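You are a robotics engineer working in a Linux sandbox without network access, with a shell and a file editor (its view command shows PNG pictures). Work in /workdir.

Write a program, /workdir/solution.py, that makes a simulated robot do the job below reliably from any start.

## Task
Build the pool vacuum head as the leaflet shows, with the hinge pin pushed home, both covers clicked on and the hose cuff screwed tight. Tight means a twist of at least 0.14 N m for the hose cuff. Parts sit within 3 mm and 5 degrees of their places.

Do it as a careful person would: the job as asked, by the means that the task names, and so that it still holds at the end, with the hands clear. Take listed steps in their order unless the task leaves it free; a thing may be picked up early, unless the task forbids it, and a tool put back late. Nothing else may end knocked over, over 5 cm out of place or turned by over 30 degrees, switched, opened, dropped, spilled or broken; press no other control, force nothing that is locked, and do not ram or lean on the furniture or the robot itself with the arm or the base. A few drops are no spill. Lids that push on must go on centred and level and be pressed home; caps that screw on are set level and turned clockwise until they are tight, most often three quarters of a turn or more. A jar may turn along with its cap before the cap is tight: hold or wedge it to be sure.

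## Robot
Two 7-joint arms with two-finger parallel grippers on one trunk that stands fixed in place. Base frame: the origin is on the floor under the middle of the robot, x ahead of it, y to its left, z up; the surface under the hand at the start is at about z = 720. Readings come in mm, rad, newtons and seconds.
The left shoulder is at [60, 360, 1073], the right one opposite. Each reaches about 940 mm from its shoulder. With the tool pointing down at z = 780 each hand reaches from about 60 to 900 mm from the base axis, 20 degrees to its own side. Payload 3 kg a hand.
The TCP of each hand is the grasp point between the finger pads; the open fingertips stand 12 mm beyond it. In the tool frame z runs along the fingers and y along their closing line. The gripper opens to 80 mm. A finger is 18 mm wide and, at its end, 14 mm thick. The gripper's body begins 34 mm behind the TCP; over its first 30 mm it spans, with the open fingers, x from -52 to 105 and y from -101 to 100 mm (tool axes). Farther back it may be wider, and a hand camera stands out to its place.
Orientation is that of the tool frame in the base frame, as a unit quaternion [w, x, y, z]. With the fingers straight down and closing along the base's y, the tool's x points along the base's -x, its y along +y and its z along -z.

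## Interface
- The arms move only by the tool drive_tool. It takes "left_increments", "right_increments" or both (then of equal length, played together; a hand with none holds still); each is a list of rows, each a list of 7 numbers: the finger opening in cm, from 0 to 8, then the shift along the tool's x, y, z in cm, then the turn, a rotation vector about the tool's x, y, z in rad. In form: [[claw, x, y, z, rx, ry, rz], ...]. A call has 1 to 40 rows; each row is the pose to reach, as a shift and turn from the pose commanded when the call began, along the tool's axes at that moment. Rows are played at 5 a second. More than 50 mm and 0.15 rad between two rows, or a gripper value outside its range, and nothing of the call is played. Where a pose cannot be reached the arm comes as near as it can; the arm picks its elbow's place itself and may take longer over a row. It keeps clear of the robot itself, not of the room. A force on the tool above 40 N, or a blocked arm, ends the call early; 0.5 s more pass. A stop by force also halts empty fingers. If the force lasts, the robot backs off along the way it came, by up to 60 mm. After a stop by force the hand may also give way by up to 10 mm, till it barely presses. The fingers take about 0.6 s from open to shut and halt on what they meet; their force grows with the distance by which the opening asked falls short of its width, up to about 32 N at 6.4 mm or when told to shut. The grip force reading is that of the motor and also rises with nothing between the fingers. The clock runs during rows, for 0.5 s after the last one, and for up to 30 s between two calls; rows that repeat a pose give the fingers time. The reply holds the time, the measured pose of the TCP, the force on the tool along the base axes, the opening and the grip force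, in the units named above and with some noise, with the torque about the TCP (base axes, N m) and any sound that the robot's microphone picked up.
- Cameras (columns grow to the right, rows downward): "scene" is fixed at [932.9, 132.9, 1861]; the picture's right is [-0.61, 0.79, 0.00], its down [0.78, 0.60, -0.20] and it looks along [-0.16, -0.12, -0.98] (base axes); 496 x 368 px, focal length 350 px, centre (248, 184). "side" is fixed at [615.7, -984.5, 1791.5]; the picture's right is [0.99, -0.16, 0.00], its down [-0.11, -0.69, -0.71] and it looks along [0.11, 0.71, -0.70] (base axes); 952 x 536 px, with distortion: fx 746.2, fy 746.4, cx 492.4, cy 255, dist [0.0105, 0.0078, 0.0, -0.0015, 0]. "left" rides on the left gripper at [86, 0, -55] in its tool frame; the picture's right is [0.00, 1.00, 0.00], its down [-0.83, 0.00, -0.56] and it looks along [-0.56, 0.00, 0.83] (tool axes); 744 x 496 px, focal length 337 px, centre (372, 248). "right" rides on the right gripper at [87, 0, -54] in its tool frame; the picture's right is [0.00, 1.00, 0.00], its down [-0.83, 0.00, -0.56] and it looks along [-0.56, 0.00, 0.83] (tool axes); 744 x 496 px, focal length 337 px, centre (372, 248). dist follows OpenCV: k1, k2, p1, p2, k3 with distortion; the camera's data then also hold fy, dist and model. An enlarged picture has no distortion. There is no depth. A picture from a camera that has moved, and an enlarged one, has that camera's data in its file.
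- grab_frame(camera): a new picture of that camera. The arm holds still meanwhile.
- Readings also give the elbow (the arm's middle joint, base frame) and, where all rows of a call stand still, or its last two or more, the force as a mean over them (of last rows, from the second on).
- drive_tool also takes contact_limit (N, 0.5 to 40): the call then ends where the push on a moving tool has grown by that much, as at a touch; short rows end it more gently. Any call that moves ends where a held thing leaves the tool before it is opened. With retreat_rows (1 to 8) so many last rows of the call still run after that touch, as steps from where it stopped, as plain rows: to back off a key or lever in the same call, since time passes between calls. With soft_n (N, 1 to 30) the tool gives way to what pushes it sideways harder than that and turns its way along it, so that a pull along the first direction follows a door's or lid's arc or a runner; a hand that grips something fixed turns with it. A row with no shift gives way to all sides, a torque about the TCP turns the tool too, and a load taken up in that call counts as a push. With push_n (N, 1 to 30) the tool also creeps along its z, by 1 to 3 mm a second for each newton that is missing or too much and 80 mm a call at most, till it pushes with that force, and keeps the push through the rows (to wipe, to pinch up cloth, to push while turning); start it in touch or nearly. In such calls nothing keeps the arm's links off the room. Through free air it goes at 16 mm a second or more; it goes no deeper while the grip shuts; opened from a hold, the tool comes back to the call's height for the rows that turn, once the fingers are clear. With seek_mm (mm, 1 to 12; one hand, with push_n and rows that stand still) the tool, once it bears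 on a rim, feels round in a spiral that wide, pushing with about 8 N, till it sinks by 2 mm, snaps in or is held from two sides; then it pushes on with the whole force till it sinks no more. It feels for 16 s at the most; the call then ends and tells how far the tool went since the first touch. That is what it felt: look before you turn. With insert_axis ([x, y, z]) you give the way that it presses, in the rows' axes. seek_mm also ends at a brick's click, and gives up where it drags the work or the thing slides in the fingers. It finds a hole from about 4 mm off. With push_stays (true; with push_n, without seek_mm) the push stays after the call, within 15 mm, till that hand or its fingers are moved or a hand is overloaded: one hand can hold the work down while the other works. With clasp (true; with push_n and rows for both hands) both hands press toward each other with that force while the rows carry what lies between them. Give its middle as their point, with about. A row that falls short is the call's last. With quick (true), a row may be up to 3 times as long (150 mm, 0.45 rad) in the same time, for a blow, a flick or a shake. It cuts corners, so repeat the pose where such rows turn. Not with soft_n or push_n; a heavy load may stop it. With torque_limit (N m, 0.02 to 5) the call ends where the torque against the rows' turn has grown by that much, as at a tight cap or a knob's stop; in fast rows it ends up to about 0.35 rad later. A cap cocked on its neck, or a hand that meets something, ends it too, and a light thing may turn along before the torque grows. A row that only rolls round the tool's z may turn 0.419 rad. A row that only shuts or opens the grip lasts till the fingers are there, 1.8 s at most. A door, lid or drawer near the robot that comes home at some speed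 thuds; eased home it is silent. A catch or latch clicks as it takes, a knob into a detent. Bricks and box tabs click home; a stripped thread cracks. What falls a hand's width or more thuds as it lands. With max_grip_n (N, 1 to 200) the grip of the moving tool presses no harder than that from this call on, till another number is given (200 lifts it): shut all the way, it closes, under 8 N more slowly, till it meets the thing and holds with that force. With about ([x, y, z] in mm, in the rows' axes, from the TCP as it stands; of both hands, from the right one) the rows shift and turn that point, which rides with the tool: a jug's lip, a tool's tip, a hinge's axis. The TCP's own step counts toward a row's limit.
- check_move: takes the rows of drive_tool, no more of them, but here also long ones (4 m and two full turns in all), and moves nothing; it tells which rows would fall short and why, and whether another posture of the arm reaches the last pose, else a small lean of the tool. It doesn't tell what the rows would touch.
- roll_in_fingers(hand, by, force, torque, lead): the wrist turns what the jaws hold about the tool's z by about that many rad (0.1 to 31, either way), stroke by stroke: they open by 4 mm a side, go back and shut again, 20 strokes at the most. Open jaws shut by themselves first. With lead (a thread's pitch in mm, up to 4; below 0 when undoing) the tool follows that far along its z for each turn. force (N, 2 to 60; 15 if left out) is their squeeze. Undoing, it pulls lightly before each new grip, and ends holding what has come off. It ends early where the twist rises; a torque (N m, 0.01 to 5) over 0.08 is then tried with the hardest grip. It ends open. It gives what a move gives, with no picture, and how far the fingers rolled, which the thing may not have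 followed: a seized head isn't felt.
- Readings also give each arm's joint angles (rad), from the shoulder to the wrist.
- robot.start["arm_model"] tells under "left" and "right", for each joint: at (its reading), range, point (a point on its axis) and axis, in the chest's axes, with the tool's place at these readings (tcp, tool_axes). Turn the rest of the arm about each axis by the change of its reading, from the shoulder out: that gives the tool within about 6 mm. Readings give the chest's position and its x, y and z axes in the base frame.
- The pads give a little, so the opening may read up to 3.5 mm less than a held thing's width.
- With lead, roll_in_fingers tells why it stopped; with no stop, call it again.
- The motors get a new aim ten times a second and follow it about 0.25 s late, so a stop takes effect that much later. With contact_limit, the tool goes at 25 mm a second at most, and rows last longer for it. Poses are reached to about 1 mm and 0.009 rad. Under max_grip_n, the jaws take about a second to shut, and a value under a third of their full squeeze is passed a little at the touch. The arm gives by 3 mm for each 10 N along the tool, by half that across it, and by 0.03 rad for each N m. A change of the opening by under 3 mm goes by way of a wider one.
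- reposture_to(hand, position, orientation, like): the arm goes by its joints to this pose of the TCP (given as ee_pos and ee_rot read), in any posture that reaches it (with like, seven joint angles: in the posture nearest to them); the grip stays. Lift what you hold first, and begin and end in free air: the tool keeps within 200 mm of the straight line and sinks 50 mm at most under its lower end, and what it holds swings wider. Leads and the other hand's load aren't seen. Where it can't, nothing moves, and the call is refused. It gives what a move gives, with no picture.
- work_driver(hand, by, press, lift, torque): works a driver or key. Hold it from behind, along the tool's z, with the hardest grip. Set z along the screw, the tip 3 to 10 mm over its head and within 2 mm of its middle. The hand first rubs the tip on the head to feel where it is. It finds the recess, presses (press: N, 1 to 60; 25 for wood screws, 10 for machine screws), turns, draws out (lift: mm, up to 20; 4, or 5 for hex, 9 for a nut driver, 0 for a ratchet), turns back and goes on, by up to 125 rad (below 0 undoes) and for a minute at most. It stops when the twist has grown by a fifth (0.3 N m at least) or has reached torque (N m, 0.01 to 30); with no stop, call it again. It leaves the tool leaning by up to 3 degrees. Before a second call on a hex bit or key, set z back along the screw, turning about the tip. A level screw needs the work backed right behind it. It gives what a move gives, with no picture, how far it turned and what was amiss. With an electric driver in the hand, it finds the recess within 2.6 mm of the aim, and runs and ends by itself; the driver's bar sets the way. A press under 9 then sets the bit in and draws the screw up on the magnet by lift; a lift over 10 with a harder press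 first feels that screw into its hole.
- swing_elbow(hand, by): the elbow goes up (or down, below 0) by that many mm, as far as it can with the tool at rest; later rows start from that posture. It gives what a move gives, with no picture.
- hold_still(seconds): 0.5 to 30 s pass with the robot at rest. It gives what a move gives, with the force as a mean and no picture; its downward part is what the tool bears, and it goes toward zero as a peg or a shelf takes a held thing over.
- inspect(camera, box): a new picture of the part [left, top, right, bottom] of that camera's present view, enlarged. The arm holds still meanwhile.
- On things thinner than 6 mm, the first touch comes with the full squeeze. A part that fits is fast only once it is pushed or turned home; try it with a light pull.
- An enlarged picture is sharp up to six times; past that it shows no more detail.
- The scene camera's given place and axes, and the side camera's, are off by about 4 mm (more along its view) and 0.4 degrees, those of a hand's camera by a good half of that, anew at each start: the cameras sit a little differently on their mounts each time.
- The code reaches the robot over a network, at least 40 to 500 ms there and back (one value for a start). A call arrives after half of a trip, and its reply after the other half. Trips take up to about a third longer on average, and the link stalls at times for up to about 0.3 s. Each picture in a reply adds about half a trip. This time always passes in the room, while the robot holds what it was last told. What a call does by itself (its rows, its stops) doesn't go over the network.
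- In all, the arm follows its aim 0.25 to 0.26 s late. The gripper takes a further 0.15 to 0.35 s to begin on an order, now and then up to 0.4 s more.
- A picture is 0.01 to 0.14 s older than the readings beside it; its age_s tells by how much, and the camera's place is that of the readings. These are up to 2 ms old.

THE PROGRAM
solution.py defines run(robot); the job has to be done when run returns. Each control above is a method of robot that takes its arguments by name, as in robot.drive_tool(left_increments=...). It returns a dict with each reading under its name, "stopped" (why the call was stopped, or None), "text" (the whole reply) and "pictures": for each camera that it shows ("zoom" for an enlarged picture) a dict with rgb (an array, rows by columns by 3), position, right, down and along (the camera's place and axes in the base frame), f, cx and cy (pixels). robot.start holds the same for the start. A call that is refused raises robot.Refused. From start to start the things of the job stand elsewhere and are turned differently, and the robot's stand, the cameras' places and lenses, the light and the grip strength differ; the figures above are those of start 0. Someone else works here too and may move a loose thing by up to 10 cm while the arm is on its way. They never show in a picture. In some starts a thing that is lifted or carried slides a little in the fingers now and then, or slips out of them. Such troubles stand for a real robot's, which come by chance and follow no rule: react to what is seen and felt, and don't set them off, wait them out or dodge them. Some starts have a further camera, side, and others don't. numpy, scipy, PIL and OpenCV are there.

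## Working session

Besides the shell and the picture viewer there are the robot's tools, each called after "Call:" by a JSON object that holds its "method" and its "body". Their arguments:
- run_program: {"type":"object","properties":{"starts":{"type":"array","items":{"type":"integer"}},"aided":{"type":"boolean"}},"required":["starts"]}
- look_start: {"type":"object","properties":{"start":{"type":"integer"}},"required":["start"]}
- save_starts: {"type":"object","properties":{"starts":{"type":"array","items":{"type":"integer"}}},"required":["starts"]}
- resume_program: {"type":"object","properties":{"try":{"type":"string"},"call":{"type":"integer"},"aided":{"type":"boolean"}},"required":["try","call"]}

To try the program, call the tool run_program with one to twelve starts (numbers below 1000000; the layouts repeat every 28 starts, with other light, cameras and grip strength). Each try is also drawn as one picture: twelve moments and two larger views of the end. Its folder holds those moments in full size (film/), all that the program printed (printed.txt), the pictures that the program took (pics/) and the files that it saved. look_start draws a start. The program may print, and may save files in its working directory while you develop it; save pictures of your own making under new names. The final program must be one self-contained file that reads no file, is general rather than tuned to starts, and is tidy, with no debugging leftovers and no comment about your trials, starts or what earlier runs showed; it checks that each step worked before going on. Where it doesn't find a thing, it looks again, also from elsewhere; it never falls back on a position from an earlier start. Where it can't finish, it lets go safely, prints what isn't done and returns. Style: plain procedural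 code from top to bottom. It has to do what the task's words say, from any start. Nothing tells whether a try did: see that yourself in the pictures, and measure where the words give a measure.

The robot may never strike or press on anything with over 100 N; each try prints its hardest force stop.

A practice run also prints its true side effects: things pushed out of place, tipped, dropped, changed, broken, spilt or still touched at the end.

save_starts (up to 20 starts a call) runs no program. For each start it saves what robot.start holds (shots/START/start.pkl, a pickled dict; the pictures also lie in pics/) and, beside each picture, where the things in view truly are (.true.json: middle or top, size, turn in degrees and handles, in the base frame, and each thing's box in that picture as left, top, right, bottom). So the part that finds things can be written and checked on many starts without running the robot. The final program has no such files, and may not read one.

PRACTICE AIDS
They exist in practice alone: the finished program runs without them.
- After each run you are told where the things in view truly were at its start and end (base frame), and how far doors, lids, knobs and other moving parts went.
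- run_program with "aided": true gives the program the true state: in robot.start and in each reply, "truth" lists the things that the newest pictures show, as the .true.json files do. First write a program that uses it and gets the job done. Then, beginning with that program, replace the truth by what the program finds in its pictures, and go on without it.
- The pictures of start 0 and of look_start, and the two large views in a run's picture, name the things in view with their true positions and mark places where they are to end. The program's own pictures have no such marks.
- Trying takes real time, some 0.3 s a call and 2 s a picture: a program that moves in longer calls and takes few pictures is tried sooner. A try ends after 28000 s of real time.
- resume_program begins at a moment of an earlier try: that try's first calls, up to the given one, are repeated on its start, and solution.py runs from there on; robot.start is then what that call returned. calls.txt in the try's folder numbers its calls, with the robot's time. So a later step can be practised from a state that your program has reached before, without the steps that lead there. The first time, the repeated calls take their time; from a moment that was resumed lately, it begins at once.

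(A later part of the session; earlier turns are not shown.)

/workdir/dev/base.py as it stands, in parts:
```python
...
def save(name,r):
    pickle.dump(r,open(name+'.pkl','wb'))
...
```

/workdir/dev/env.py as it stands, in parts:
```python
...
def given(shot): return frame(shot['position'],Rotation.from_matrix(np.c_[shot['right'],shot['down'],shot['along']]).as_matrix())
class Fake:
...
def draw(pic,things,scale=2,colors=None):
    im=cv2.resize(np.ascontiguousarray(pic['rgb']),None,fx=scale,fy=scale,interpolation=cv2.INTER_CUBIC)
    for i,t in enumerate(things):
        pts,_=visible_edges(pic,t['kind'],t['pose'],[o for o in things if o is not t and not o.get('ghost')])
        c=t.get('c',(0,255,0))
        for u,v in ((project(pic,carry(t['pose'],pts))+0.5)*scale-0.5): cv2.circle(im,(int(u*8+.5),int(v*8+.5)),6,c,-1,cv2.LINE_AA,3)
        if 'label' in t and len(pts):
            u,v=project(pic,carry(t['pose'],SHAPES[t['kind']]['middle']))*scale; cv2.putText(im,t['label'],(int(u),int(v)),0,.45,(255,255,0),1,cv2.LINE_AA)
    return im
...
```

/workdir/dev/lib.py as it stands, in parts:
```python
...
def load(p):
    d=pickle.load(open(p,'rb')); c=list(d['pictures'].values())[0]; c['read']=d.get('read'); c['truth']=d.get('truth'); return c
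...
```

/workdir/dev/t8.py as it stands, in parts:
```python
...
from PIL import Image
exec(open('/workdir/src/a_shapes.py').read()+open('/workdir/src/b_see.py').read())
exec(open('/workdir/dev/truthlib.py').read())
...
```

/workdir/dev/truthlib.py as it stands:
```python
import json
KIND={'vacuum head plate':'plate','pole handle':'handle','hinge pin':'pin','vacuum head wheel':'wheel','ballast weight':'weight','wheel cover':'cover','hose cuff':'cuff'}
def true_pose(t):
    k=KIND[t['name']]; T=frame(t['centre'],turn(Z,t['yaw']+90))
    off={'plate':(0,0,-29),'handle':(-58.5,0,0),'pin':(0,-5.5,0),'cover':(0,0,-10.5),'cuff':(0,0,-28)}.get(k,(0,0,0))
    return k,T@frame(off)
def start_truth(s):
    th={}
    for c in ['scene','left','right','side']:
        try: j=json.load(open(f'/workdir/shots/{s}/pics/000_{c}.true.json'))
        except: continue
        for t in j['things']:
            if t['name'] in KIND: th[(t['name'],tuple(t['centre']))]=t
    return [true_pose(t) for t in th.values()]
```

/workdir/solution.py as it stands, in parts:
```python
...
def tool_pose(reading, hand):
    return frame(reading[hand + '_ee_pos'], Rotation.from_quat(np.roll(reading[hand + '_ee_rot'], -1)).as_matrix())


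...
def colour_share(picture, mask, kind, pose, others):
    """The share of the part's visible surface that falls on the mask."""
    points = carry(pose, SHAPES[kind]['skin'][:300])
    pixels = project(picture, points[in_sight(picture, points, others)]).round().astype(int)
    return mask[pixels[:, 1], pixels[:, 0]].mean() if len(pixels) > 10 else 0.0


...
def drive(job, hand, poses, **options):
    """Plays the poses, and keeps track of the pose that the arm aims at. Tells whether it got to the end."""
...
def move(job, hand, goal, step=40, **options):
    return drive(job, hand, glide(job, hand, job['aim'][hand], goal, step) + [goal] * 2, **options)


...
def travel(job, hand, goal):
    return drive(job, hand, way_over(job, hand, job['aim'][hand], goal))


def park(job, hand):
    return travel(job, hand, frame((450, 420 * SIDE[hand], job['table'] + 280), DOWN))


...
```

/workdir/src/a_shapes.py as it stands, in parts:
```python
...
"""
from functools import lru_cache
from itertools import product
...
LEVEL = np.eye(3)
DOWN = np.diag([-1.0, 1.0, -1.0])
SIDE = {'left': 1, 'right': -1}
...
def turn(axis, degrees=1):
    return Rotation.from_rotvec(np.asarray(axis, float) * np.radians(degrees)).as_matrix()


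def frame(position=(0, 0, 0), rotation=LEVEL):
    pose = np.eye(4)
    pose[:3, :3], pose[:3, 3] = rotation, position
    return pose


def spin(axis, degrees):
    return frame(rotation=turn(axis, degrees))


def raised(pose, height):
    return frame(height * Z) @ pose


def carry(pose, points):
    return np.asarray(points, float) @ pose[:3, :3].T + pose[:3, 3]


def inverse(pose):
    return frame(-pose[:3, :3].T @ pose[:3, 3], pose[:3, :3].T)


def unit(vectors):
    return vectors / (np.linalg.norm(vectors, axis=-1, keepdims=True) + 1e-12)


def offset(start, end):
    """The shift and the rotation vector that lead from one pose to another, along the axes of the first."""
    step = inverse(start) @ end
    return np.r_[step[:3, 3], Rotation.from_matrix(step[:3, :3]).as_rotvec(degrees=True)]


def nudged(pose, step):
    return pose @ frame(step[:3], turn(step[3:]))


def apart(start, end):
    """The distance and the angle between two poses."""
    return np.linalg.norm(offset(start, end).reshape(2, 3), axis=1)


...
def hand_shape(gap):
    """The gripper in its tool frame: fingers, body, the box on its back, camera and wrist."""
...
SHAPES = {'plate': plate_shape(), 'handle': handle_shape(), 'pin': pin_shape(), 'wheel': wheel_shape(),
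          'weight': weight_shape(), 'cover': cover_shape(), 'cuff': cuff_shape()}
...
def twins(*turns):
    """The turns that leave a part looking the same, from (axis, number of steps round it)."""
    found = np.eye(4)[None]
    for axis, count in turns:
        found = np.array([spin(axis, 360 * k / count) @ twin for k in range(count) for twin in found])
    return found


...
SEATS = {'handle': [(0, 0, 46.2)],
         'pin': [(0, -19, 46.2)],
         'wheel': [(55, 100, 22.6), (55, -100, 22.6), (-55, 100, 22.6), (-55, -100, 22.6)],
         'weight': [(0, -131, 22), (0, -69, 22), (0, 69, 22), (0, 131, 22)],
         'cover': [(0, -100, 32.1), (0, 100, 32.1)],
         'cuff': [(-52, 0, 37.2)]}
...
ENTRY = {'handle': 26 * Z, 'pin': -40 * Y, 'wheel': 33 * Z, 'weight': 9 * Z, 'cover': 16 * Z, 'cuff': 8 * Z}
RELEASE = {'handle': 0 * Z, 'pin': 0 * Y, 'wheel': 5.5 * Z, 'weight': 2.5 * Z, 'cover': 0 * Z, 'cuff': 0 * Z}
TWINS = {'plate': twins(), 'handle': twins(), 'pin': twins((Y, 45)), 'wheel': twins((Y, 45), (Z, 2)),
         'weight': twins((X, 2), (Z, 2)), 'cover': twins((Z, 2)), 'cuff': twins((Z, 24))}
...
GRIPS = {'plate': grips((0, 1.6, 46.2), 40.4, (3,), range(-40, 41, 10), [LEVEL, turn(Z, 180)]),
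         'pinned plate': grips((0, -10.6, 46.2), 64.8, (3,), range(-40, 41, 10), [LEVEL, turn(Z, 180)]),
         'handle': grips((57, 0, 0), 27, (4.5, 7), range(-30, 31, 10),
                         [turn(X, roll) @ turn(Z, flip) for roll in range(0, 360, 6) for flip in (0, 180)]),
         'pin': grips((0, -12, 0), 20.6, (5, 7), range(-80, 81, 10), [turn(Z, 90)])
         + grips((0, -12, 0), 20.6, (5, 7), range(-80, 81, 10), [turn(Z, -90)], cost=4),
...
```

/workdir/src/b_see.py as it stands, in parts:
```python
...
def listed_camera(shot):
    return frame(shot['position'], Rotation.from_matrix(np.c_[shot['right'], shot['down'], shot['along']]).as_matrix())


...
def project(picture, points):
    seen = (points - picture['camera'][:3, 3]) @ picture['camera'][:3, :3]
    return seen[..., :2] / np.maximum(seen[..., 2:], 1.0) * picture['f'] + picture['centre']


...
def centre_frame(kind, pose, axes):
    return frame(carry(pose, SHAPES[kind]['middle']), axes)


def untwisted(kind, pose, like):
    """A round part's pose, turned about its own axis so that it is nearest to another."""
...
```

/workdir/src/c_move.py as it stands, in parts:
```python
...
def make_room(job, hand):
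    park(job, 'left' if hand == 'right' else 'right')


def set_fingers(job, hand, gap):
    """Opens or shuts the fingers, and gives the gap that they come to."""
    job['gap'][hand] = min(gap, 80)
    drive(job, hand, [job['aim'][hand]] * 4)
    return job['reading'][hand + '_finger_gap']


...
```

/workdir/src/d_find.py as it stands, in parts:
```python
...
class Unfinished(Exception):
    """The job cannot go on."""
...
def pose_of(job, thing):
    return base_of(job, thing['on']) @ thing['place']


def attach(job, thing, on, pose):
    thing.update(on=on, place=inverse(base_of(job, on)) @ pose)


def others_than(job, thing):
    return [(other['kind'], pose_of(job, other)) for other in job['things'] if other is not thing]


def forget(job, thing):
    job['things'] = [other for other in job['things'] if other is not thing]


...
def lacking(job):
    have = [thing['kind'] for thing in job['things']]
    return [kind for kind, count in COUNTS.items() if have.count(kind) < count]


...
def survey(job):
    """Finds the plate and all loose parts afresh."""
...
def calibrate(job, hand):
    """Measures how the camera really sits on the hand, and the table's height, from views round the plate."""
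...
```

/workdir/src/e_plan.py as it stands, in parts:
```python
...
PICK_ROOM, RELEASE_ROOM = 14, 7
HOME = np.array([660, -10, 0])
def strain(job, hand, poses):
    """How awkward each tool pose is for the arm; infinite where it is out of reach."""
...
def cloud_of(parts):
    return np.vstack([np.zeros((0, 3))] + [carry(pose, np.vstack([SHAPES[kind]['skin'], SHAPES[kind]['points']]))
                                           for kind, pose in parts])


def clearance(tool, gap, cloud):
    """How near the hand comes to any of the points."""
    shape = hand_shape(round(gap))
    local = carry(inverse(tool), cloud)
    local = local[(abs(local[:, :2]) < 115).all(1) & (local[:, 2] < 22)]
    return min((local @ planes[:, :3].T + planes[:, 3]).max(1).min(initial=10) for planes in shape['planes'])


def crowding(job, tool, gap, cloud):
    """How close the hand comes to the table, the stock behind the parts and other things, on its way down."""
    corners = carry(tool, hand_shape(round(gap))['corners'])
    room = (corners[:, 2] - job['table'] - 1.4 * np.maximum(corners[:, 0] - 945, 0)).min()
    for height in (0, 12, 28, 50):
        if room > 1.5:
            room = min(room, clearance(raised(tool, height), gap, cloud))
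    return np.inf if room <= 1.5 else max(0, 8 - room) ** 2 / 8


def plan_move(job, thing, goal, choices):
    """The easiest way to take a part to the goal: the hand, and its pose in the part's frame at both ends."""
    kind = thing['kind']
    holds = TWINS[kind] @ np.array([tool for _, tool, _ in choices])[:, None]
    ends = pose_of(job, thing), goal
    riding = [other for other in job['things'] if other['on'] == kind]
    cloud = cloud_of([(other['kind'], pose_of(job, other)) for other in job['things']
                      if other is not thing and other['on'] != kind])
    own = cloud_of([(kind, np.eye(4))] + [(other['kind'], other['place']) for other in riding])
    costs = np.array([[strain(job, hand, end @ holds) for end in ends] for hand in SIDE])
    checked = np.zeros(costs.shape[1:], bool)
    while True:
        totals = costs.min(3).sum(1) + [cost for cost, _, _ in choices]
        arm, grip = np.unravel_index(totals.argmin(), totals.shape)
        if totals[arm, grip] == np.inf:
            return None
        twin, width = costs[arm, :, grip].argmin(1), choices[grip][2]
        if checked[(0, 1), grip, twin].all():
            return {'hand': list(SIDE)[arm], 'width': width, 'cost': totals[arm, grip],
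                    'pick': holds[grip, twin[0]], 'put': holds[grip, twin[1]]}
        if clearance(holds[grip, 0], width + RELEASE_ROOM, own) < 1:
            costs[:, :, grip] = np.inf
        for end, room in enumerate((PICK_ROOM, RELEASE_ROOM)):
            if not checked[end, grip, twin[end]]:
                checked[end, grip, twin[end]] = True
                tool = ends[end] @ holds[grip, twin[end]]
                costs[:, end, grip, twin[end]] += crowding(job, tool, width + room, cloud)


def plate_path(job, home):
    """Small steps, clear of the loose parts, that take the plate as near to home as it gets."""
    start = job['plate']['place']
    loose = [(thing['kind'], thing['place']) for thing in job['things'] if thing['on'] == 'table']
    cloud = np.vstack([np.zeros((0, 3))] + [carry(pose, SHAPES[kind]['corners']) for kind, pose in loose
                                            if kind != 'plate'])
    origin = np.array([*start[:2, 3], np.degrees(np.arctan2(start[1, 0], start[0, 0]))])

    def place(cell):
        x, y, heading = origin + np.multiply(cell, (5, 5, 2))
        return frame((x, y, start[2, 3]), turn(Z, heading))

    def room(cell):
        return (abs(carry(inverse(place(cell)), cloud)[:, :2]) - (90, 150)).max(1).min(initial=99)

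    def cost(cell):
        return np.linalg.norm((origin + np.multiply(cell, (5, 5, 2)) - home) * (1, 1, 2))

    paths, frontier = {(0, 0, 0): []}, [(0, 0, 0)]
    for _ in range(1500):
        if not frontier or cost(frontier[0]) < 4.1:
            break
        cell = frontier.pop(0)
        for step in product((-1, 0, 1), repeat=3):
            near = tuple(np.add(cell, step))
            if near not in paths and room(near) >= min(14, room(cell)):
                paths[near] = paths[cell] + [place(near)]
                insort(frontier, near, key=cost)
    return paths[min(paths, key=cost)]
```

```bash
cd /workdir && python - <<'EOF'
p='src/e_plan.py'; s=open(p).read()
s=s.replace('''    """The easiest way to take a part to the goal: the hand, and its pose in the part's frame at both ends."""''','''    """The easiest way to take a part to the goal: the hand, the grip, and the part's twin at either end."""''')
s=s.replace('''            return {'hand': list(SIDE)[arm], 'width': width, 'cost': totals[arm, grip],
                    'pick': holds[grip, twin[0]], 'put': holds[grip, twin[1]]}''','''            return {'hand': list(SIDE)[arm], 'thing': thing, 'grip': choices[grip][1], 'width': width,
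                    'cost': totals[arm, grip], 'pick': TWINS[kind][twin[0]], 'put': TWINS[kind][twin[1]]}''')
s=s.replace("    start = job['plate']['place']\n","    start = pose_of(job, job['plate'])\n")
s=s.replace("return frame((x, y, start[2, 3]), turn(Z, heading))","return frame((x, y, job['table']), turn(Z, heading))")
s=s.replace("paths, frontier = {(0, 0, 0): []}, [(0, 0, 0)]","paths, frontier = {(0, 0, 0): [place((0, 0, 0))]}, [(0, 0, 0)]")
open(p,'w').write(s)
p='src/a_shapes.py'; s=open(p).read()
s=s.replace("from functools import lru_cache","from bisect import insort\nfrom functools import lru_cache")
s=s.replace("""TWINS = {""","""# How far past that place the hand aims, and the force at which it stops.
PRESS = {'handle': (1, 4), 'pin': (1.5, 5), 'wheel': (0, 4), 'weight': (0, 4), 'cover': (5, 10), 'cuff': (2, 4)}
TWINS = {""")
open(p,'w').write(s)
EOF
cat > src/f_do.py <<'EOF'


# ---------------------------------------------------------------- Picking and placing

def over(job, thing, grip):
    """The tool's pose over a part, with the fingertips just above it."""
    tool = pose_of(job, thing) @ grip
    top = carry(pose_of(job, thing), SHAPES[thing['kind']]['corners'])[:, 2].max()
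    return raised(tool, top + 22 - tool[2, 3])


def backed_off(tool):
    return nudged(raised(tool, 35), (0, 0, -40, 0, 0, 0))


def holding(job, plan):
    return -5 < job['reading'][plan['hand'] + '_finger_gap'] - plan['width'] < 4


def let_go(job, hand, gap):
    """Opens the fingers and draws them straight up."""
    for thing in job['things']:
        if thing['on'] == hand:
            attach(job, thing, 'table', pose_of(job, thing))
    set_fingers(job, hand, gap)
    move(job, hand, raised(job['aim'][hand], 45), 15)


def grasp(job, plan):
    """Looks at a part from two heights, comes down on it and shuts the fingers. Tells whether they hold it."""
    hand, thing, grip = plan['hand'], plan['thing'], plan['grip']
    thing['place'] = thing['place'] @ plan['pick']
    make_room(job, hand)
    job['gap'][hand] = min(plan['width'] + PICK_ROOM, 80)
    travel(job, hand, backed_off(over(job, thing, grip)))
    for scale in (1, 0.5):
        if not measure(job, [take_picture(job, hand)], thing, np.multiply(LYING, scale)):
            return False
        if not move(job, hand, over(job, thing, grip)):
            return False
    plan['origin'] = pose_of(job, thing)
    if move(job, hand, plan['origin'] @ grip, contact_limit=5):
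        set_fingers(job, hand, 0)
        if holding(job, plan):
            thing.update(on=hand, place=inverse(grip))
            return True
    let_go(job, hand, plan['width'] + PICK_ROOM)
    return False


def shift_plate(job, home=HOME):
    """Slides the plate, held by its hinge, to where both hands reach all of it."""
    plate = job['plate']
    for _ in range(4):
        path = plate_path(job, home)
        pinned = any(thing['kind'] == 'pin' and thing['on'] == 'plate' for thing in job['things'])
        plan = len(path) > 3 and plan_move(job, plate, path[-1], GRIPS['pinned plate' if pinned else 'plate'])
        if not plan:
            return
        if grasp(job, plan):
            hand, path = plan['hand'], plate_path(job, home)
            tools = [raised(pose @ plan['grip'], 3) for pose in path] + [path[-1] @ plan['grip']] * 3
            arrived = drive(job, hand, tools, contact_limit=12)
            let_go(job, hand, plan['width'] + PICK_ROOM)
            plate['place'] = path[-1]
            if arrived and measure(job, [take_picture(job, hand)], plate, STEADY):
                return
        survey(job)


def seat_error(kind, place, seat):
    """How far a part's middle is from where it belongs, along the plate's axes, and by what angle it is turned."""
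    middle = SHAPES[kind]['middle']
    angle = min(apart(untwisted(kind, place @ twin, np.eye(4)), frame(seat))[1] for twin in TWINS[kind])
    return carry(place, middle) - middle - seat, angle


def sits_in(thing, seat):
    shift, angle = seat_error(thing['kind'], thing['place'], seat)
    return thing['on'] == 'plate' and np.linalg.norm([*shift[:2], max(shift[2], 0)]) < 2.5 and angle < 4


def tool_for(job, plan, seat, shift):
    return pose_of(job, job['plate']) @ frame(seat + shift) @ plan['put'] @ inverse(plan['thing']['place'])


def measure_both(job, plan):
    """Measures the plate and the held part in one picture, and tells whether both are there."""
    picture = take_picture(job, plan['hand'])
    return (holding(job, plan) and measure(job, [picture], job['plate'], STEADY)
            and measure(job, [picture], plan['thing'], HELD, picture['tool'][:3, :3]))


def line_up(job, plan, seat):
    """Brings the held part to where its way into the seat begins. Tells whether it got there."""
    hand, entry = plan['hand'], ENTRY[plan['thing']['kind']]
    for _ in range(5):
        if not measure_both(job, plan):
            return False
        goal = tool_for(job, plan, seat, entry)
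        distance, angle = apart(job['tool'][hand], goal)
        if not move(job, hand, goal, contact_limit=4):
            return False
        if distance < 1.2 and angle < 1.2:
            return True
    return False


def push_in(job, plan, seat):
    """Moves the held part into its seat, and draws it back out if it does not go home. Tells whether it did."""
    hand, kind = plan['hand'], plan['thing']['kind']
    (extra, force), way, start = PRESS[kind], unit(ENTRY[kind]), job['aim'][hand]
    move(job, hand, tool_for(job, plan, seat, RELEASE[kind] - extra * way), 2.5, contact_limit=force)
    if measure_both(job, plan):
        place = inverse(pose_of(job, job['plate'])) @ pose_of(job, plan['thing'])
        if (seat_error(kind, place, seat)[0] - RELEASE[kind]) @ way < 1.8:
            return True
    move(job, hand, start, 10)
    return False


def put_in(job, plan, seat):
    """Takes the held part to its seat, lets go of it there and looks at the result. Tells whether it is let go."""
    hand, thing = plan['hand'], plan['thing']
    for _ in range(3):
        if not travel(job, hand, tool_for(job, plan, seat, ENTRY[thing['kind']] + 20 * Z)):
            return False
        if not line_up(job, plan, seat):
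            return False
        if push_in(job, plan, seat):
            let_go(job, hand, plan['width'] + RELEASE_ROOM)
            thing.update(on='plate', place=frame(seat) @ plan['put'])
            set_fingers(job, hand, 70)
            picture = take_picture(job, hand)
            if not (measure(job, [picture], job['plate'], STEADY)
                    and measure(job, [picture], thing, SET_DOWN, pose_of(job, job['plate'])[:3, :3])):
                forget(job, thing)
            return True
    return False


def put_back(job, plan):
    """Returns the held part to where it was picked up."""
    hand, tool = plan['hand'], plan['origin'] @ inverse(plan['thing']['place'])
    if travel(job, hand, raised(tool, 30)):
        move(job, hand, tool, contact_limit=4)
    let_go(job, hand, plan['width'] + PICK_ROOM)


def install(job, kind, seat):
    """Sees to it that a part of this kind sits in the seat."""
    for _ in range(6):
        parts = [thing for thing in job['things'] if thing['kind'] == kind]
        if any(sits_in(thing, seat) for thing in parts):
            return
        if lacking(job):
            survey(job)
            continue
        spare = [thing for thing in parts if not any(sits_in(thing, other) for other in SEATS[kind])]
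        goal = pose_of(job, job['plate']) @ frame(seat + RELEASE[kind])
        plans = [plan for thing in spare if (plan := plan_move(job, thing, goal, GRIPS[kind]))]
        if not plans:
            shift_plate(job)
            continue
        plan = min(plans, key=lambda plan: plan['cost'])
        if not grasp(job, plan):
            survey(job)
        elif not put_in(job, plan, seat):
            if holding(job, plan):
                put_back(job, plan)
            else:
                let_go(job, plan['hand'], 80)
            survey(job)
    raise Unfinished(f'the {kind} does not go into its seat')


def begin(robot):
    start = robot.start
    tools = {hand: tool_pose(start, hand) for hand in SIDE}
    mounts = {hand: inverse(tools[hand]) @ listed_camera(start['pictures'][hand]) for hand in SIDE}
    return {'robot': robot, 'reading': start, 'chest': np.array(start['chest position']), 'table': 720.0,
            'tool': tools, 'aim': dict(tools), 'gap': dict.fromkeys(SIDE, 80), 'listed mount': mounts,
            'mount': dict(mounts), 'wood': {}, 'plate': {'kind': 'plate'}, 'things': []}


def build(job):
    survey(job)
    shift_plate(job)
    for hand in SIDE:
        if not any(calibrate(job, hand) or survey(job) for _ in range(3)):
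            raise Unfinished('cannot measure the plate')
    survey(job)
    for kind, seats in SEATS.items():
        for seat in seats:
            install(job, kind, seat)
        if kind == 'pin':
            shift_plate(job)


def run(robot):
    job = begin(robot)
    try:
        build(job)
    except Unfinished as reason:
        print('Not done:', reason)
    for hand in SIDE:
        park(job, hand)
EOF
cat > dev/wrap.py <<'EOF'


# ================================================================ development wrapper
import pickle as _pk, time as _time, traceback as _tb
np.set_printoptions(suppress=True, precision=1, linewidth=200)
_KIND = {'vacuum head plate':'plate','pole handle':'handle','hinge pin':'pin','vacuum head wheel':'wheel','ballast weight':'weight','wheel cover':'cover','hose cuff':'cuff'}
_S = {'n': 0, 'calls': 0, 'depth': 0, 'truth': None, 'log': open('log.txt', 'w'), 't0': _time.time()}
def _log(*a):
    print('  ' * _S['depth'] + ' '.join(str(x) for x in a), file=_S['log'], flush=True)
class _Robot:
    def __init__(s, r): s.r = r; s.start = r.start; s.Refused = r.Refused
    def __getattr__(s, name):
        def call(**kw):
            _S['calls'] += 1
            rep = getattr(s.r, name)(**kw)
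            if name == 'grab_frame':
                _S['shot'] = rep['pictures'][kw['camera']]; _S['truth'] = rep.get('truth'); _S['n'] += 1
            elif name == 'drive_tool':
                h = 'left' if 'left_increments' in kw else 'right'
                extra = [l for l in rep['text'].split('\n') if not l.startswith(('stopped', 'left_', 'right_', 'chest', 'time_s', 'right joints', 'left joints'))]
                _log('c%d t%.0f' % (_S['calls'], rep['time_s']), h[0], len(kw[h + '_increments']), rep[h + '_ee_pos'], 'gap', rep[h + '_finger_gap'], 'F', rep[h + '_force'], 'Tz', rep[h + '_wrist_torque'][2],
                     {k: v for k, v in kw.items() if 'incr' not in k} or '', 'STOP ' + rep['stopped'][:110] if rep['stopped'] else '', extra or '')
            return rep
        return call
def _trace(name, show=lambda *a, **k: '', out=lambda r: r):
    f = globals()[name]
    def g(*a, **k):
        _log('>', name, show(*a, **k)); _S['depth'] += 1
        try: r = f(*a, **k)
        finally: _S['depth'] -= 1
        _log('<', name, out(r)); return r
    globals()[name] = g
_tp = take_picture
def take_picture(job, hand):
    p = _tp(job, hand); p['n'] = _S['n']; p['truth'] = _S['truth']
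    shot = {k: v for k, v in _S['shot'].items() if k != 'rgb'}
    cv2.imwrite('p%03d.png' % p['n'], _S['shot']['rgb'][..., ::-1])
    state = {k: v for k, v in job.items() if k not in ('robot', 'reading')}
    state['reading'] = {k: v for k, v in job['reading'].items() if k not in ('pictures', 'truth', 'arm_model')}
    _pk.dump({'hand': hand, 'shot': shot, 'job': state, 'truth': _S['truth'], 'call': _S['calls']}, open('p%03d.pkl' % p['n'], 'wb'))
    return p
_fe = fit_edges
def fit_edges(pictures, kind, pose, spread, others, *a, **k):
    r = _fe(pictures, kind, pose, spread, others, *a, **k); _S['fit'] = r
    return r
def _truth_error(pic, kind, pose):
    if not pic.get('truth'): return ''
    c = SHAPES[kind]['middle'] if kind != 'plate' else np.array([0, 0, 29.])
    d = [carry(pose, c) - t['centre'] for t in pic['truth'] if _KIND.get(t['name']) == kind]
    return 'true_err %s' % min(d, key=np.linalg.norm) if d else 'no truth'
_me = measure
_fits = []
def measure(job, pictures, thing, spread, *a, **k):
    before = pose_of(job, thing); others = others_than(job, thing); kind = thing['kind']
    ok = _me(job, pictures, thing, spread, *a, **k); pose, share = _S['fit']
    col = max(colour_share(p, p['maybe'][kind], kind, pose, others) for p in pictures)
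    _fits.append({'n': [p['n'] for p in pictures], 'kind': kind, 'before': before, 'pose': pose, 'share': share, 'spread': spread, 'others': others, 'args': a, 'on': thing['on'], 'ok': ok})
    _log('p%s' % [p['n'] for p in pictures], kind, thing['on'], 'OK' if ok else 'FAIL', 'share %.2f col %.2f' % (share, col), 'moved', offset(before, pose),
         ('place %s' % offset(np.eye(4), thing['place'])[:3]) if thing['on'] == 'plate' else '', _truth_error(pictures[0], kind, pose))
    return ok
def _things(job): return '\n' + '\n'.join('      %s %s %s' % (t['kind'], t['on'], offset(np.eye(4), t['place'])) for t in job['things'])
def _plan(p): return p and '%s cost %.1f grip %s' % (p['hand'], p['cost'], offset(frame(rotation=DOWN), p['grip']))
_trace('survey', out=lambda r: _things(_S['job']))
_trace('calibrate', lambda job, hand: hand, lambda r: (r, round(_S['fit'][1], 2), _S['job']['table'], [offset(_S['job']['listed mount'][h], _S['job']['mount'][h]).round(2).tolist() for h in SIDE]))
_trace('plan_move', lambda job, t, *a: t['kind'], _plan)
_trace('install', lambda job, kind, seat: (kind, seat, 'real %.0f s' % (_time.time() - _S['t0'])))
for _n in ('shift_plate', 'grasp', 'line_up', 'push_in', 'put_in', 'put_back', 'screw_tight', 'inspect', 'press_pin', 'reorient'):
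    if _n in globals(): _trace(_n)
_be = begin
def begin(robot):
    _S['job'] = _be(robot); return _S['job']
_run = run
def run(robot):
    try: _run(_Robot(robot))
    except Exception: _log(_tb.format_exc()); raise
    finally:
        _pk.dump(_fits, open('fits.pkl', 'wb'))
        print('pictures', _S['n'], 'calls', _S['calls'], 'real', round(_time.time() - _S['t0']), 'failed fits', sum(not f['ok'] for f in _fits))
EOF
cat > dev/mk.sh <<'EOF'
cd /workdir; cat src/[a-y]_*.py dev/wrap.py > solution.py; python -c "import ast;ast.parse(open('solution.py').read())"
EOF
sh dev/mk.sh
sed -i "s/\[o for o in things if o is not t and not o.get('ghost')\]/t.get('others',[])/" dev/env.py
cat > /tmp/t.py <<'EOF'
exec(open('/workdir/dev/env.py').read())
# planner over the 28 true layouts
for s in range(0,28):
    st=pickle.load(open(f'shots/{s}/start.pkl','rb')); job=begin(Fake(st)); t0=time.time()
    for k,T in start_truth(s):
        th=job['plate'] if k=='plate' else {'kind':k}
        th.update(on='table',place=T); job['things'].append(th)
    if lacking(job): print(s,'lacking',lacking(job)); continue
    out=[]
    def shift(key):
        path=plate_path(job,HOME); p=plan_move(job,job['plate'],path[-1],GRIPS[key])
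        out.append('plate%s %s'%(path[-1][:2,3].round(),p and '%s%.0f'%(p['hand'][0],p['cost'])))
        if p: job['plate']['place']=path[-1]
    shift('plate')
    for kind,seats in SEATS.items():
        o=kind[:3]
        for seat in seats:
            spare=[t for t in job['things'] if t['kind']==kind and t['on']=='table']
            goal=job['plate']['place']@frame(seat+RELEASE[kind])
            plans=[p for t in spare if (p:=plan_move(job,t,goal,GRIPS[kind]))]
            if not plans: o+=' NONE'; spare[0].update(on='plate',place=frame(seat)); continue
            p=min(plans,key=lambda p:p['cost']); p['thing'].update(on='plate',place=frame(seat)); o+=' %s%.0f'%(p['hand'][0],p['cost'])
        out.append(o)
        if kind=='pin': shift('pinned plate')
    print(s,' | '.join(out),'%.0fs'%(time.time()-t0),flush=True)
EOF
python /tmp/t.py
```

```text
0 plate[656.  12.] l2 | han NONE | pin r4 | plate[661.  -8.] r1 | whe r7 r6 r7 r7 | wei l5 l6 l3 l4 | cov l1 l4 | cuf r0 10s
1 plate[659. -11.] l2 | han r2 | pin NONE | plate[659. -11.] r1 | whe r7 r7 r8 r9 | wei l5 l6 l3 l3 | cov l1 NONE | cuf r0 6s
2 plate[658.  23.] l2 | han NONE | pin r4 | plate[658. -12.] r1 | whe r7 r6 r6 r6 | wei l5 l6 l3 l4 | cov l1 l1 | cuf r0 10s
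3 plate[661.  16.] l1 | han r1 | pin r5 | plate[661.  -9.] r1 | whe r7 r6 r7 r7 | wei l5 l6 l3 l3 | cov l1 l6 | cuf r0 10s
4 plate[663.  -9.] l1 | han r3 | pin r5 | plate[663.  -9.] r1 | whe r7 r6 r7 r6 | wei l5 l6 l3 l3 | cov l1 l4 | cuf r0 5s
5 plate[662.   9.] l1 | han r4 | pin r4 | plate[662. -11.] l1 | whe r7 r6 r7 r6 | wei l6 l6 l3 l3 | cov l1 l1 | cuf r0 7s
6 plate[651.  29.] l2 | han r3 | pin r13 | plate[661. -11.] r1 | whe r8 r8 r10 r16 | wei l6 l6 l3 l3 | cov l1 l1 | cuf r0 8s
7 plate[659.   0.] l2 | han NONE | pin NONE | plate[659. -10.] r1 | whe r7 r6 r7 r6 | wei l5 l6 l4 l3 | cov l1 l1 | cuf r0 10s
8 plate[693.  12.] l1 | han NONE | pin NONE | plate[658.  -8.] l1 | whe r7 r6 r7 r6 | wei l5 l6 l3 l3 | cov l1 l1 | cuf r0 10s
9 plate[658.  -7.] l1 | han NONE | pin NONE | plate[658.  -7.] r1 | whe r7 r6 r7 r7 | wei l5 l6 l3 l3 | cov l2 l2 | cuf r0 7s
10 plate[687.  47.] l1 | han NONE | pin r4 | plate[662.  -8.] l1 | whe r7 r6 r6 r7 | wei l8 l6 l3 l3 | cov l1 l1 | cuf r0 13s
11 plate[667.  21.] l2 | han NONE | pin r12 | plate[662.  -9.] l1 | whe r8 r7 r7 r8 | wei l5 l6 l6 l3 | cov l1 l2 | cuf r0 10s
12 plate[659.  25.] l1 | han NONE | pin r5 | plate[659. -10.] r1 | whe r7 r7 r7 r8 | wei l5 l6 l3 l3 | cov l1 l2 | cuf r0 9s
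13 plate[659. -12.] l3 | han r5 | pin r4 | plate[659. -12.] r1 | whe r8 r7 r9 r11 | wei l5 l6 l3 l3 | cov l1 l2 | cuf r0 5s
14 plate[646.  15.] l2 | han NONE | pin r5 | plate[661. -10.] l1 | whe r7 r6 r7 r7 | wei l5 l6 l3 l3 | cov l1 l2 | cuf r0 13s
15 plate[662.  15.] l1 | han r2 | pin r7 | plate[662. -10.] r1 | whe r8 r7 r7 r7 | wei l6 l6 l3 l3 | cov l1 l1 | cuf r0 7s
16 plate[661.   5.] l1 | han r5 | pin r4 | plate[661. -10.] r1 | whe r8 r8 r10 NONE | wei l5 l6 l3 l3 | cov l1 l1 | cuf r0 6s
17 plate[659.   1.] l3 | han NONE | pin r5 | plate[659.  -9.] r1 | whe r7 r6 r7 r7 | wei l5 l6 l3 l4 | cov l1 l2 | cuf r0 9s
18 plate[660.  -6.] l1 | han r5 | pin r11 | plate[660.  -6.] r1 | whe r7 r6 r7 r7 | wei l5 l6 l3 l3 | cov l2 l3 | cuf r0 6s
19 plate[690.  -5.] l2 | han r3 | pin r4 | plate[660. -15.] l1 | whe r7 r6 r7 r8 | wei l5 r6 l3 l4 | cov l1 l1 | cuf r0 10s
20 plate[660.  18.] l4 | han NONE | pin r6 | plate[660.  -7.] r1 | whe r7 r6 r7 r7 | wei l5 l6 l3 l4 | cov l1 l3 | cuf r0 11s
21 plate[666.   3.] l2 | han r6 | pin r5 | plate[661.  -7.] l1 | whe r7 r6 r7 r7 | wei l5 l6 l6 l3 | cov l1 l9 | cuf r0 8s
22 plate[662.  -5.] r2 | han r3 | pin r7 | plate[662. -10.] r1 | whe r7 r6 r7 r6 | wei l5 l6 l3 l3 | cov l3 l3 | cuf r0 7s
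23 plate[666.  23.] l2 | han r2 | pin NONE | plate[661.  -7.] l1 | whe r7 r6 r7 r7 | wei l5 l6 l3 l3 | cov l1 l3 | cuf r0 8s
24 plate[663.  16.] l2 | han NONE | pin r4 | plate[658.  -9.] l1 | whe r7 r7 r7 r7 | wei l5 l6 l3 l4 | cov l1 l2 | cuf r0 11s
25 plate[660.  -5.] l1 | han NONE | pin NONE | plate[660. -10.] r1 | whe r7 r6 r6 r6 | wei l5 l6 l3 l3 | cov l1 l1 | cuf r0 11s
26 plate[689. -10.] l1 | han NONE | pin NONE | plate[659. -10.] l1 | whe r7 r6 r7 r6 | wei l6 l6 l4 l6 | cov l1 l1 | cuf r0 14s
27 plate[654.  29.] l2 | han NONE | pin r8 | plate[659. -11.] r1 | whe r7 r6 r6 r7 | wei l6 l6 l4 l4 | cov l2 l5 | cuf r0 10s
```

```bash
cd /workdir && cat > /tmp/t2.py <<'EOF'
exec(open('/workdir/dev/env.py').read())
ims=[]
for s in (1,16,7,9,23,26):
    st=pickle.load(open(f'shots/{s}/start.pkl','rb')); sh=st['pictures']['scene']
    pic={'camera':given(sh),'f':sh['f'],'centre':np.array([sh['cx'],sh['cy']])-.5}
    ys,xs=np.meshgrid(np.arange(700,-700,-2.),np.arange(1250,500,-2.))
    px=project(pic,np.stack([xs,ys,xs*0+720],-1)).astype(np.float32)
    im=cv2.remap(sh['rgb'],px,None,cv2.INTER_CUBIC)
    for x in (945,): cv2.line(im,(0,(1250-x)//2),(700,(1250-x)//2),(0,255,0),1)
    for y in range(-600,601,200): cv2.putText(im,str(y),((700-y)//2-10,12),0,.4,(255,0,0),1); cv2.line(im,((700-y)//2,14),((700-y)//2,24),(255,0,0))
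    cv2.putText(im,str(s),(5,360),0,.8,(255,255,0),2)
    ims.append(im)
Image.fromarray(np.vstack([np.hstack(ims[i:i+2]) for i in (0,2,4)])).save('m0.png')
EOF
python /tmp/t2.py
```

```text
(no output)
```

View /workdir/m0.png

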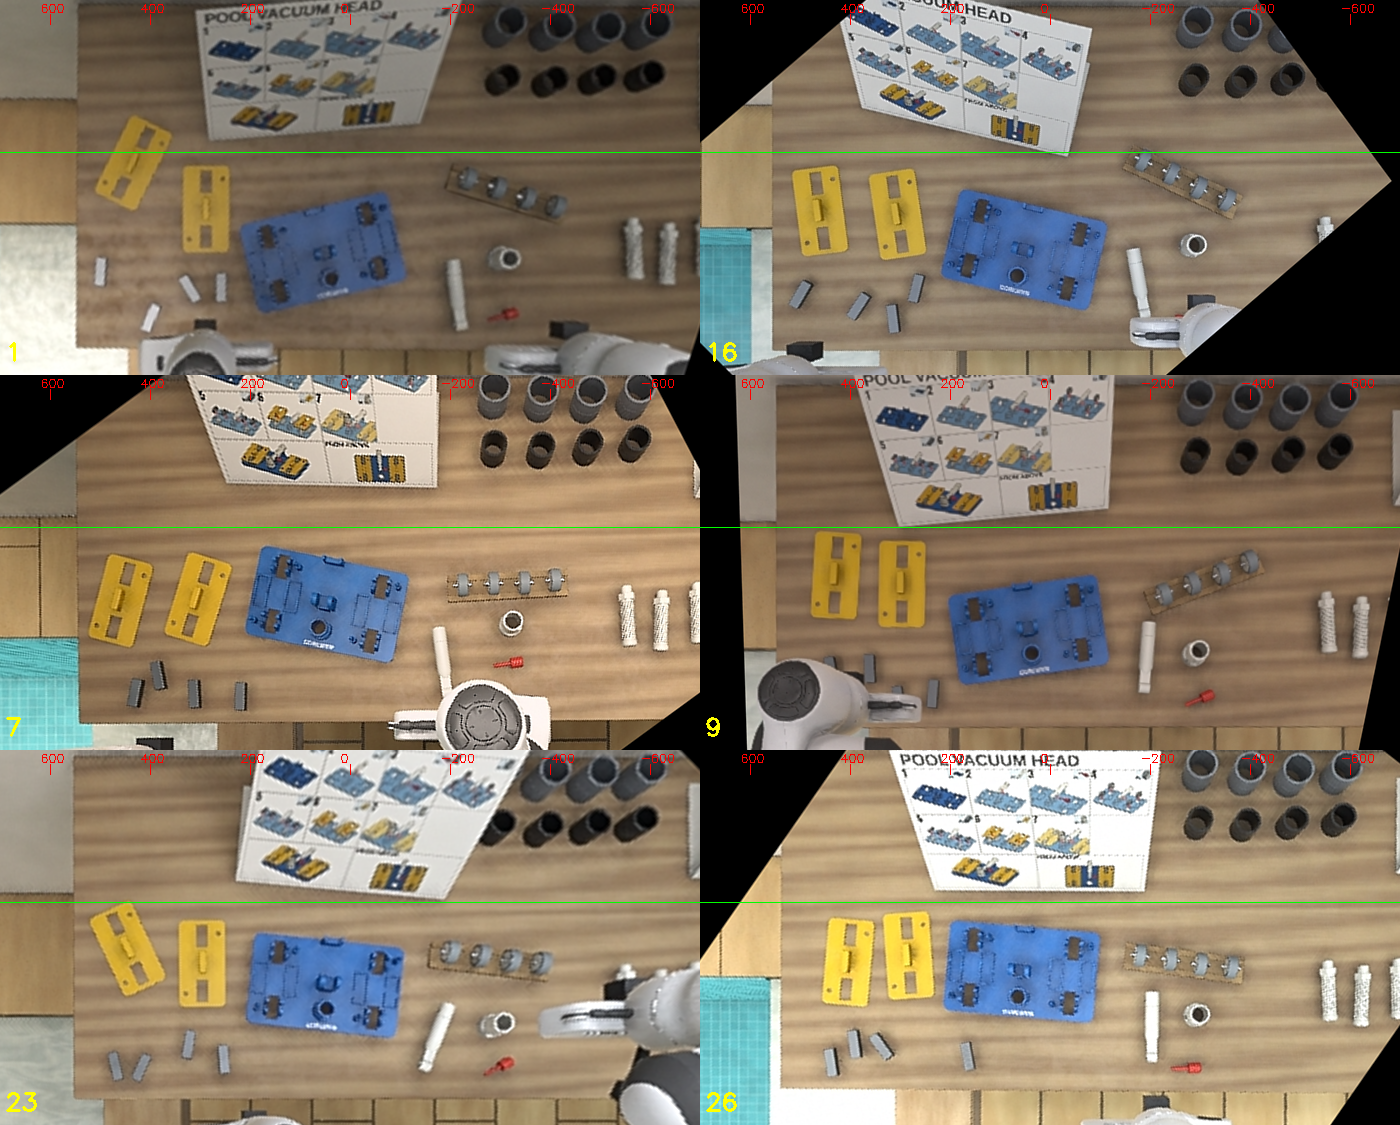

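```bash
cd /workdir && python - <<'EOF'
p='src/e_plan.py'; s=open(p).read()
a=s.index('def crowding('); b=s.index('def plate_path(')
s=s[:a]+'''def crowding(job, tool, gap, cloud):
    """How close the hand comes, on its way down, to the table, the leaflet and stock behind the parts, and the cloud."""
    x, y, z = carry(tool, hand_shape(round(gap))['corners']).T
    room = (z - job['table'] - 1.4 * np.maximum(x - np.where(abs(y - 50) < 290, 940, 1000), 0)).min()
    for height in (0, 12, 28, 50):
        if room > 1.5:
            room = min(room, clearance(raised(tool, height), gap, cloud))
    return np.inf if room <= 1.5 else max(0, 8 - room) ** 2 / 8


def plan_move(job, thing, goal, choices):
    """The easiest way to take a part to the goal: the hand, the grip, and the part's twin at either end.

    A part at the edge of reach may be picked a little askew; the fingers turn it straight as they shut.
    """
    kind, ends = thing['kind'], (pose_of(job, thing), goal)
    centre = inverse(ends[0]) @ centre_frame(kind, ends[0], LEVEL)
    turns = np.vstack([centre @ spin(Z, skew) @ inverse(centre) @ TWINS[kind] for skew in (0, -12, 12)])
    holds = turns @ np.array([tool for _, tool, _ in choices])[:, None]
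    cloud = cloud_of([(other['kind'], pose_of(job, other)) for other in job['things']
                      if other is not thing and other['on'] != kind])
    own = cloud_of([(kind, np.eye(4))] + [(other['kind'], other['place']) for other in job['things']
                                          if other['on'] == kind])
    costs = np.array([[strain(job, hand, end @ holds) for end in ends] for hand in SIDE])
    costs[..., len(TWINS[kind]):] += np.array([10 if kind in ('wheel', 'weight') else np.inf, np.inf])[:, None, None]
    checked = np.zeros(costs.shape[1:], bool)
    while True:
        totals = costs.min(3).sum(1) + [cost for cost, _, _ in choices]
        arm, grip = np.unravel_index(totals.argmin(), totals.shape)
        if totals[arm, grip] == np.inf:
            return None
        twin, (_, tool, width) = costs[arm, :, grip].argmin(1), choices[grip]
        if checked[(0, 1), grip, twin].all():
            return {'hand': list(SIDE)[arm], 'thing': thing, 'grip': tool, 'width': width,
                    'cost': totals[arm, grip], 'pick': turns[twin[0]], 'put': turns[twin[1]]}
        if clearance(tool, width + RELEASE_ROOM, own) < 1:
            costs[:, :, grip] = np.inf
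        for end, room in enumerate((PICK_ROOM, RELEASE_ROOM)):
            if not checked[end, grip, twin[end]]:
                checked[end, grip, twin[end]] = True
                costs[:, end, grip, twin[end]] += crowding(job, ends[end] @ holds[grip, twin[end]], width + room, cloud)


'''+s[b:]
s=s.replace('''    def room(cell):''','''    @lru_cache(None)
    def room(cell):''')
s=s.replace('''        return np.linalg.norm((origin + np.multiply(cell, (5, 5, 2)) - home) * (1, 1, 2))
''','''        away = np.linalg.norm((origin + np.multiply(cell, (5, 5, 2)) - home) * (1, 1, 2))
        return away + 2 * max(0, 45 - room(cell))
''')
open(p,'w').write(s)
p='src/a_shapes.py'; s=open(p).read()
s=s.replace("'pin': twins((Y, 45))","'pin': twins((Y, 90))").replace("20.6, (5, 7), range","20.6, (5, 7, 9), range")
open(p,'w').write(s)
p='src/f_do.py'; s=open(p).read()
s=s.replace('''    hand, thing, grip = plan['hand'], plan['thing'], plan['grip']
    thing['place'] = thing['place'] @ plan['pick']
''','''    hand, thing, grip = plan['hand'], plan['thing'], plan['pick'] @ plan['grip']
''').replace('''    plan['origin'] = pose_of(job, thing)
    if move(job, hand, plan['origin'] @ grip, contact_limit=5):''','''    plan['origin'] = pose_of(job, thing) @ plan['pick']
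    if move(job, hand, pose_of(job, thing) @ grip, contact_limit=5):''').replace("place=inverse(grip))","place=inverse(plan['grip']))")
open(p,'w').write(s)
EOF
cp /tmp/t.py dev/plan_all.py; python dev/plan_all.py | sed 's/\. / /g; s/  */ /g'
```

```text
0 plate[631 37.] l2 | han r5 | pin r4 | plate[661 -8.] r1 | whe r7 r6 r7 r7 | wei l5 l6 l3 l4 | cov l1 l4 | cuf r0 7s
1 plate[659 9.] l2 | han r1 | pin r6 | plate[659 -11.] r1 | whe r7 r7 r8 r9 | wei l5 l6 l3 l3 | cov l1 NONE | cuf r0 9s
2 plate[648 38.] l2 | han r4 | pin r4 | plate[658 -12.] r1 | whe r7 r6 r6 r6 | wei l5 l6 l4 l4 | cov l1 l1 | cuf r0 10s
3 plate[651 31.] l1 | han r1 | pin r4 | plate[661 -9.] r1 | whe r7 r6 r7 r7 | wei l5 l6 l3 l3 | cov l1 l6 | cuf r0 7s
4 plate[658 11.] l1 | han r3 | pin r5 | plate[658 -9.] r1 | whe r7 r6 r7 r6 | wei l5 l6 l3 l3 | cov l1 l4 | cuf r0 7s
5 plate[667 39.] l1 | han r2 | pin r4 | plate[662 -11.] l1 | whe r7 r6 r7 r6 | wei l6 l6 l3 l3 | cov l1 l1 | cuf r0 6s
6 plate[636 54.] l2 | han r3 | pin r6 | plate[661 -11.] r1 | whe r8 r8 r10 r16 | wei l6 l6 l3 l3 | cov l1 l1 | cuf r0 8s
7 plate[664 20.] l2 | han r2 | pin r8 | plate[659 -10.] r1 | whe r7 r6 r7 r6 | wei l5 l6 l4 l3 | cov l1 l1 | cuf r0 7s
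8 plate[723 37.] l1 | han l3 | pin r6 | plate[658 -13.] l1 | whe r7 r6 r7 r6 | wei l5 l6 l3 l3 | cov l1 l1 | cuf r0 7s
9 plate[663 18.] l1 | han r6 | pin r7 | plate[658 -7.] l1 | whe r7 r6 r7 r7 | wei l5 l6 l3 l3 | cov l2 l2 | cuf r0 7s
10 plate[752 67.] l2 | han NONE | pin r4 | plate[662 12.] l1 | whe r8 r6 r6 r6 | wei l5 l6 l3 l4 | cov l1 l1 | cuf r0 8s
11 plate[672 51.] l2 | han l3 | pin r6 | plate[662 -9.] l1 | whe r8 r7 r7 r8 | wei l5 l6 l6 l3 | cov l1 l2 | cuf r0 11s
12 plate[654 50.] l1 | han r2 | pin r4 | plate[659 0.] r1 | whe r7 r6 r7 r8 | wei l5 l6 l3 l3 | cov l1 l2 | cuf r0 9s
13 plate[659 -2.] l3 | han r5 | pin r4 | plate[659 -7.] r1 | whe r8 r7 r9 r11 | wei l5 l6 l3 l3 | cov l1 l2 | cuf r0 10s
14 plate[666 35.] l2 | han r4 | pin r5 | plate[661 -10.] l1 | whe r7 r6 r7 r7 | wei l5 l6 l3 l3 | cov l1 l2 | cuf r0 13s
15 plate[662 35.] l1 | han r2 | pin r6 | plate[662 -10.] l1 | whe r8 r7 r7 r7 | wei l6 l6 l3 l3 | cov l1 l1 | cuf r0 8s
16 plate[651 25.] l1 | han r1 | pin r4 | plate[661 -10.] r1 | whe r8 r8 r10 r26 | wei l5 l6 l3 l3 | cov l1 l1 | cuf r0 7s
17 plate[659 31.] l3 | han r2 | pin r5 | plate[659 -9.] l1 | whe r7 r6 r7 r7 | wei l5 l6 l3 l4 | cov l1 l2 | cuf r0 7s
18 plate[665 14.] l1 | han r2 | pin r7 | plate[660 -6.] l1 | whe r7 r6 r7 r7 | wei l5 l6 l3 l3 | cov l2 l3 | cuf r0 8s
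19 plate[730 10.] l2 | han r5 | pin r4 | plate[665 -40.] l1 | whe r7 r6 r7 r8 | wei r4 l6 l3 l3 | cov l2 l1 | cuf r0 14s
20 plate[660 28.] l3 | han r2 | pin r6 | plate[660 -7.] l1 | whe r7 r6 r7 r7 | wei l5 l6 l3 l4 | cov l1 l3 | cuf r0 13s
21 plate[666 33.] l2 | han r2 | pin r5 | plate[661 -7.] l1 | whe r7 r6 r7 r7 | wei l5 l6 l6 l3 | cov l1 l9 | cuf r0 13s
22 plate[652 15.] r2 | han r3 | pin r6 | plate[662 -10.] r1 | whe r7 r6 r7 r6 | wei l5 l6 l3 l3 | cov l3 l3 | cuf r0 13s
23 plate[666 48.] l2 | han r3 | pin r8 | plate[661 -7.] l1 | whe r7 r6 r7 r7 | wei l5 l6 l3 l3 | cov l1 l3 | cuf r0 13s
24 plate[668 46.] l2 | han r6 | pin r4 | plate[658 -9.] l1 | whe r7 r7 r7 r7 | wei l5 l6 l3 l4 | cov l1 l2 | cuf r0 13s
25 plate[660 20.] l1 | han r2 | pin r6 | plate[655 -10.] l1 | whe r7 r6 r6 r6 | wei l4 l6 l3 l3 | cov l1 l1 | cuf r0 14s
26 plate[714 20.] l1 | han r6 | pin r6 | plate[659 -40.] l1 | whe r6 r6 r7 r6 | wei r5 l6 l3 l3 | cov l2 l1 | cuf r0 16s
27 plate[649 49.] l2 | han r4 | pin r5 | plate[659 -11.] r1 | whe r7 r6 r6 r7 | wei l6 l6 l4 l4 | cov l2 l5 | cuf r0 12s
```

```bash
cd /workdir && python - <<'EOF'
p='src/e_plan.py'; s=open(p).read()
s=s.replace("np.array([10 if kind in ('wheel', 'weight') else np.inf, np.inf])[:, None, None]","np.array([10, np.inf])[:, None, None]")
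open(p,'w').write(s)
p='src/a_shapes.py'; s=open(p).read()
s=s.replace("27, (4.5, 7), range(-30, 31, 10),","27, (4.5, 7), range(-40, 41, 10),")
open(p,'w').write(s)
EOF
sed -i 's/for s in range(0,28):/for s in (map(int,sys.argv[1:]) if sys.argv[1:] else range(28)):/' dev/plan_all.py
python dev/plan_all.py 1 10| sed 's/\. / /g; s/  */ /g'; sh dev/mk.sh
```

```text
1 plate[659 9.] l2 | han r1 | pin r6 | plate[659 -11.] r1 | whe r7 r7 r8 r9 | wei l5 l6 l3 l3 | cov l1 l27 | cuf r0 12s
10 plate[752 67.] l2 | han NONE | pin r4 | plate[662 12.] l1 | whe r8 r6 r6 r6 | wei l5 l6 l3 l4 | cov l1 l1 | cuf r0 17s
```

Call:
{"method": "run_program", "body": {"starts": [3], "aided": true}}

```text
start 3: the program ran to its end; ended at 303 s after 120 calls; force stops 1, the hardest at 44 N; side effects: vac plate on the floor; vac handle on the floor; vac pin on the floor; picture: runs/016_start3/film.png
truly, at the start (base frame, mm): vacuum head plate middle [741.0, 26.0, 749.0], turned -89.0 degrees; pole handle middle [648.0, -188.0, 733.0], turned -66.0 degrees; hinge pin middle [604.0, -304.0, 730.0], turned -64.0 degrees; vacuum head wheel middle [847.0, -189.0, 748.0], turned -96.0 degrees; ballast weight middle [619.0, 473.0, 728.0], turned -109.0 degrees; vacuum head wheel middle [841.0, -248.0, 748.0], turned -96.0 degrees; ballast weight middle [646.0, 359.0, 728.0], turned -96.0 degrees; vacuum head wheel middle [833.0, -308.0, 748.0], turned -96.0 degrees; ballast weight middle [670.0, 306.0, 728.0], turned -82.0 degrees; vacuum head wheel middle [830.0, -368.0, 748.0], turned -96.0 degrees; ballast weight middle [682.0, 238.0, 728.0], turned -66.0 degrees; wheel cover middle [892.0, 448.0, 730.0], turned -72.0 degrees; wheel cover middle [823.0, 292.0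, 730.0], turned -85.0 degrees; hose cuff middle [719.0, -334.0, 748.0], turned -66.0 degrees
truly, at the end (base frame, mm): vacuum head plate middle [402.0, -124.0, 28.0], turned -122.0 degrees; pole handle middle [273.0, 26.0, 14.0], turned 113.0 degrees; hinge pin middle [255.0, -89.0, 10.0], turned -162.0 degrees; vacuum head wheel middle [847.0, -189.0, 748.0], turned -96.0 degrees; ballast weight middle [619.0, 473.0, 728.0], turned -109.0 degrees; vacuum head wheel middle [841.0, -248.0, 748.0], turned -96.0 degrees; ballast weight middle [646.0, 359.0, 728.0], turned -96.0 degrees; vacuum head wheel middle [833.0, -308.0, 748.0], turned -96.0 degrees; ballast weight middle [670.0, 306.0, 728.0], turned -82.0 degrees; vacuum head wheel middle [830.0, -368.0, 748.0], turned -96.0 degrees; ballast weight middle [682.0, 238.0, 728.0], turned -66.0 degrees; wheel cover middle [892.0, 448.0, 730.0], turned -72.0 degrees; wheel cover middle [823.0, 292.0, 730.0], turned -85.0 degrees; hose cuff middle [711.0, -375.0, 748.0], turned -89.0 degrees; slotted lateral middle [761.0, -552.0, 734.0], turned -87.0 degrees; slotted lateral middle [751.0, -618.0, 734.0], turned -92.0 degrees
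Not done: cannot find the plate and the pin and the wheel and the weight and the cover and the cuff
pictures 45 calls 120 real 220 failed fits 1
```

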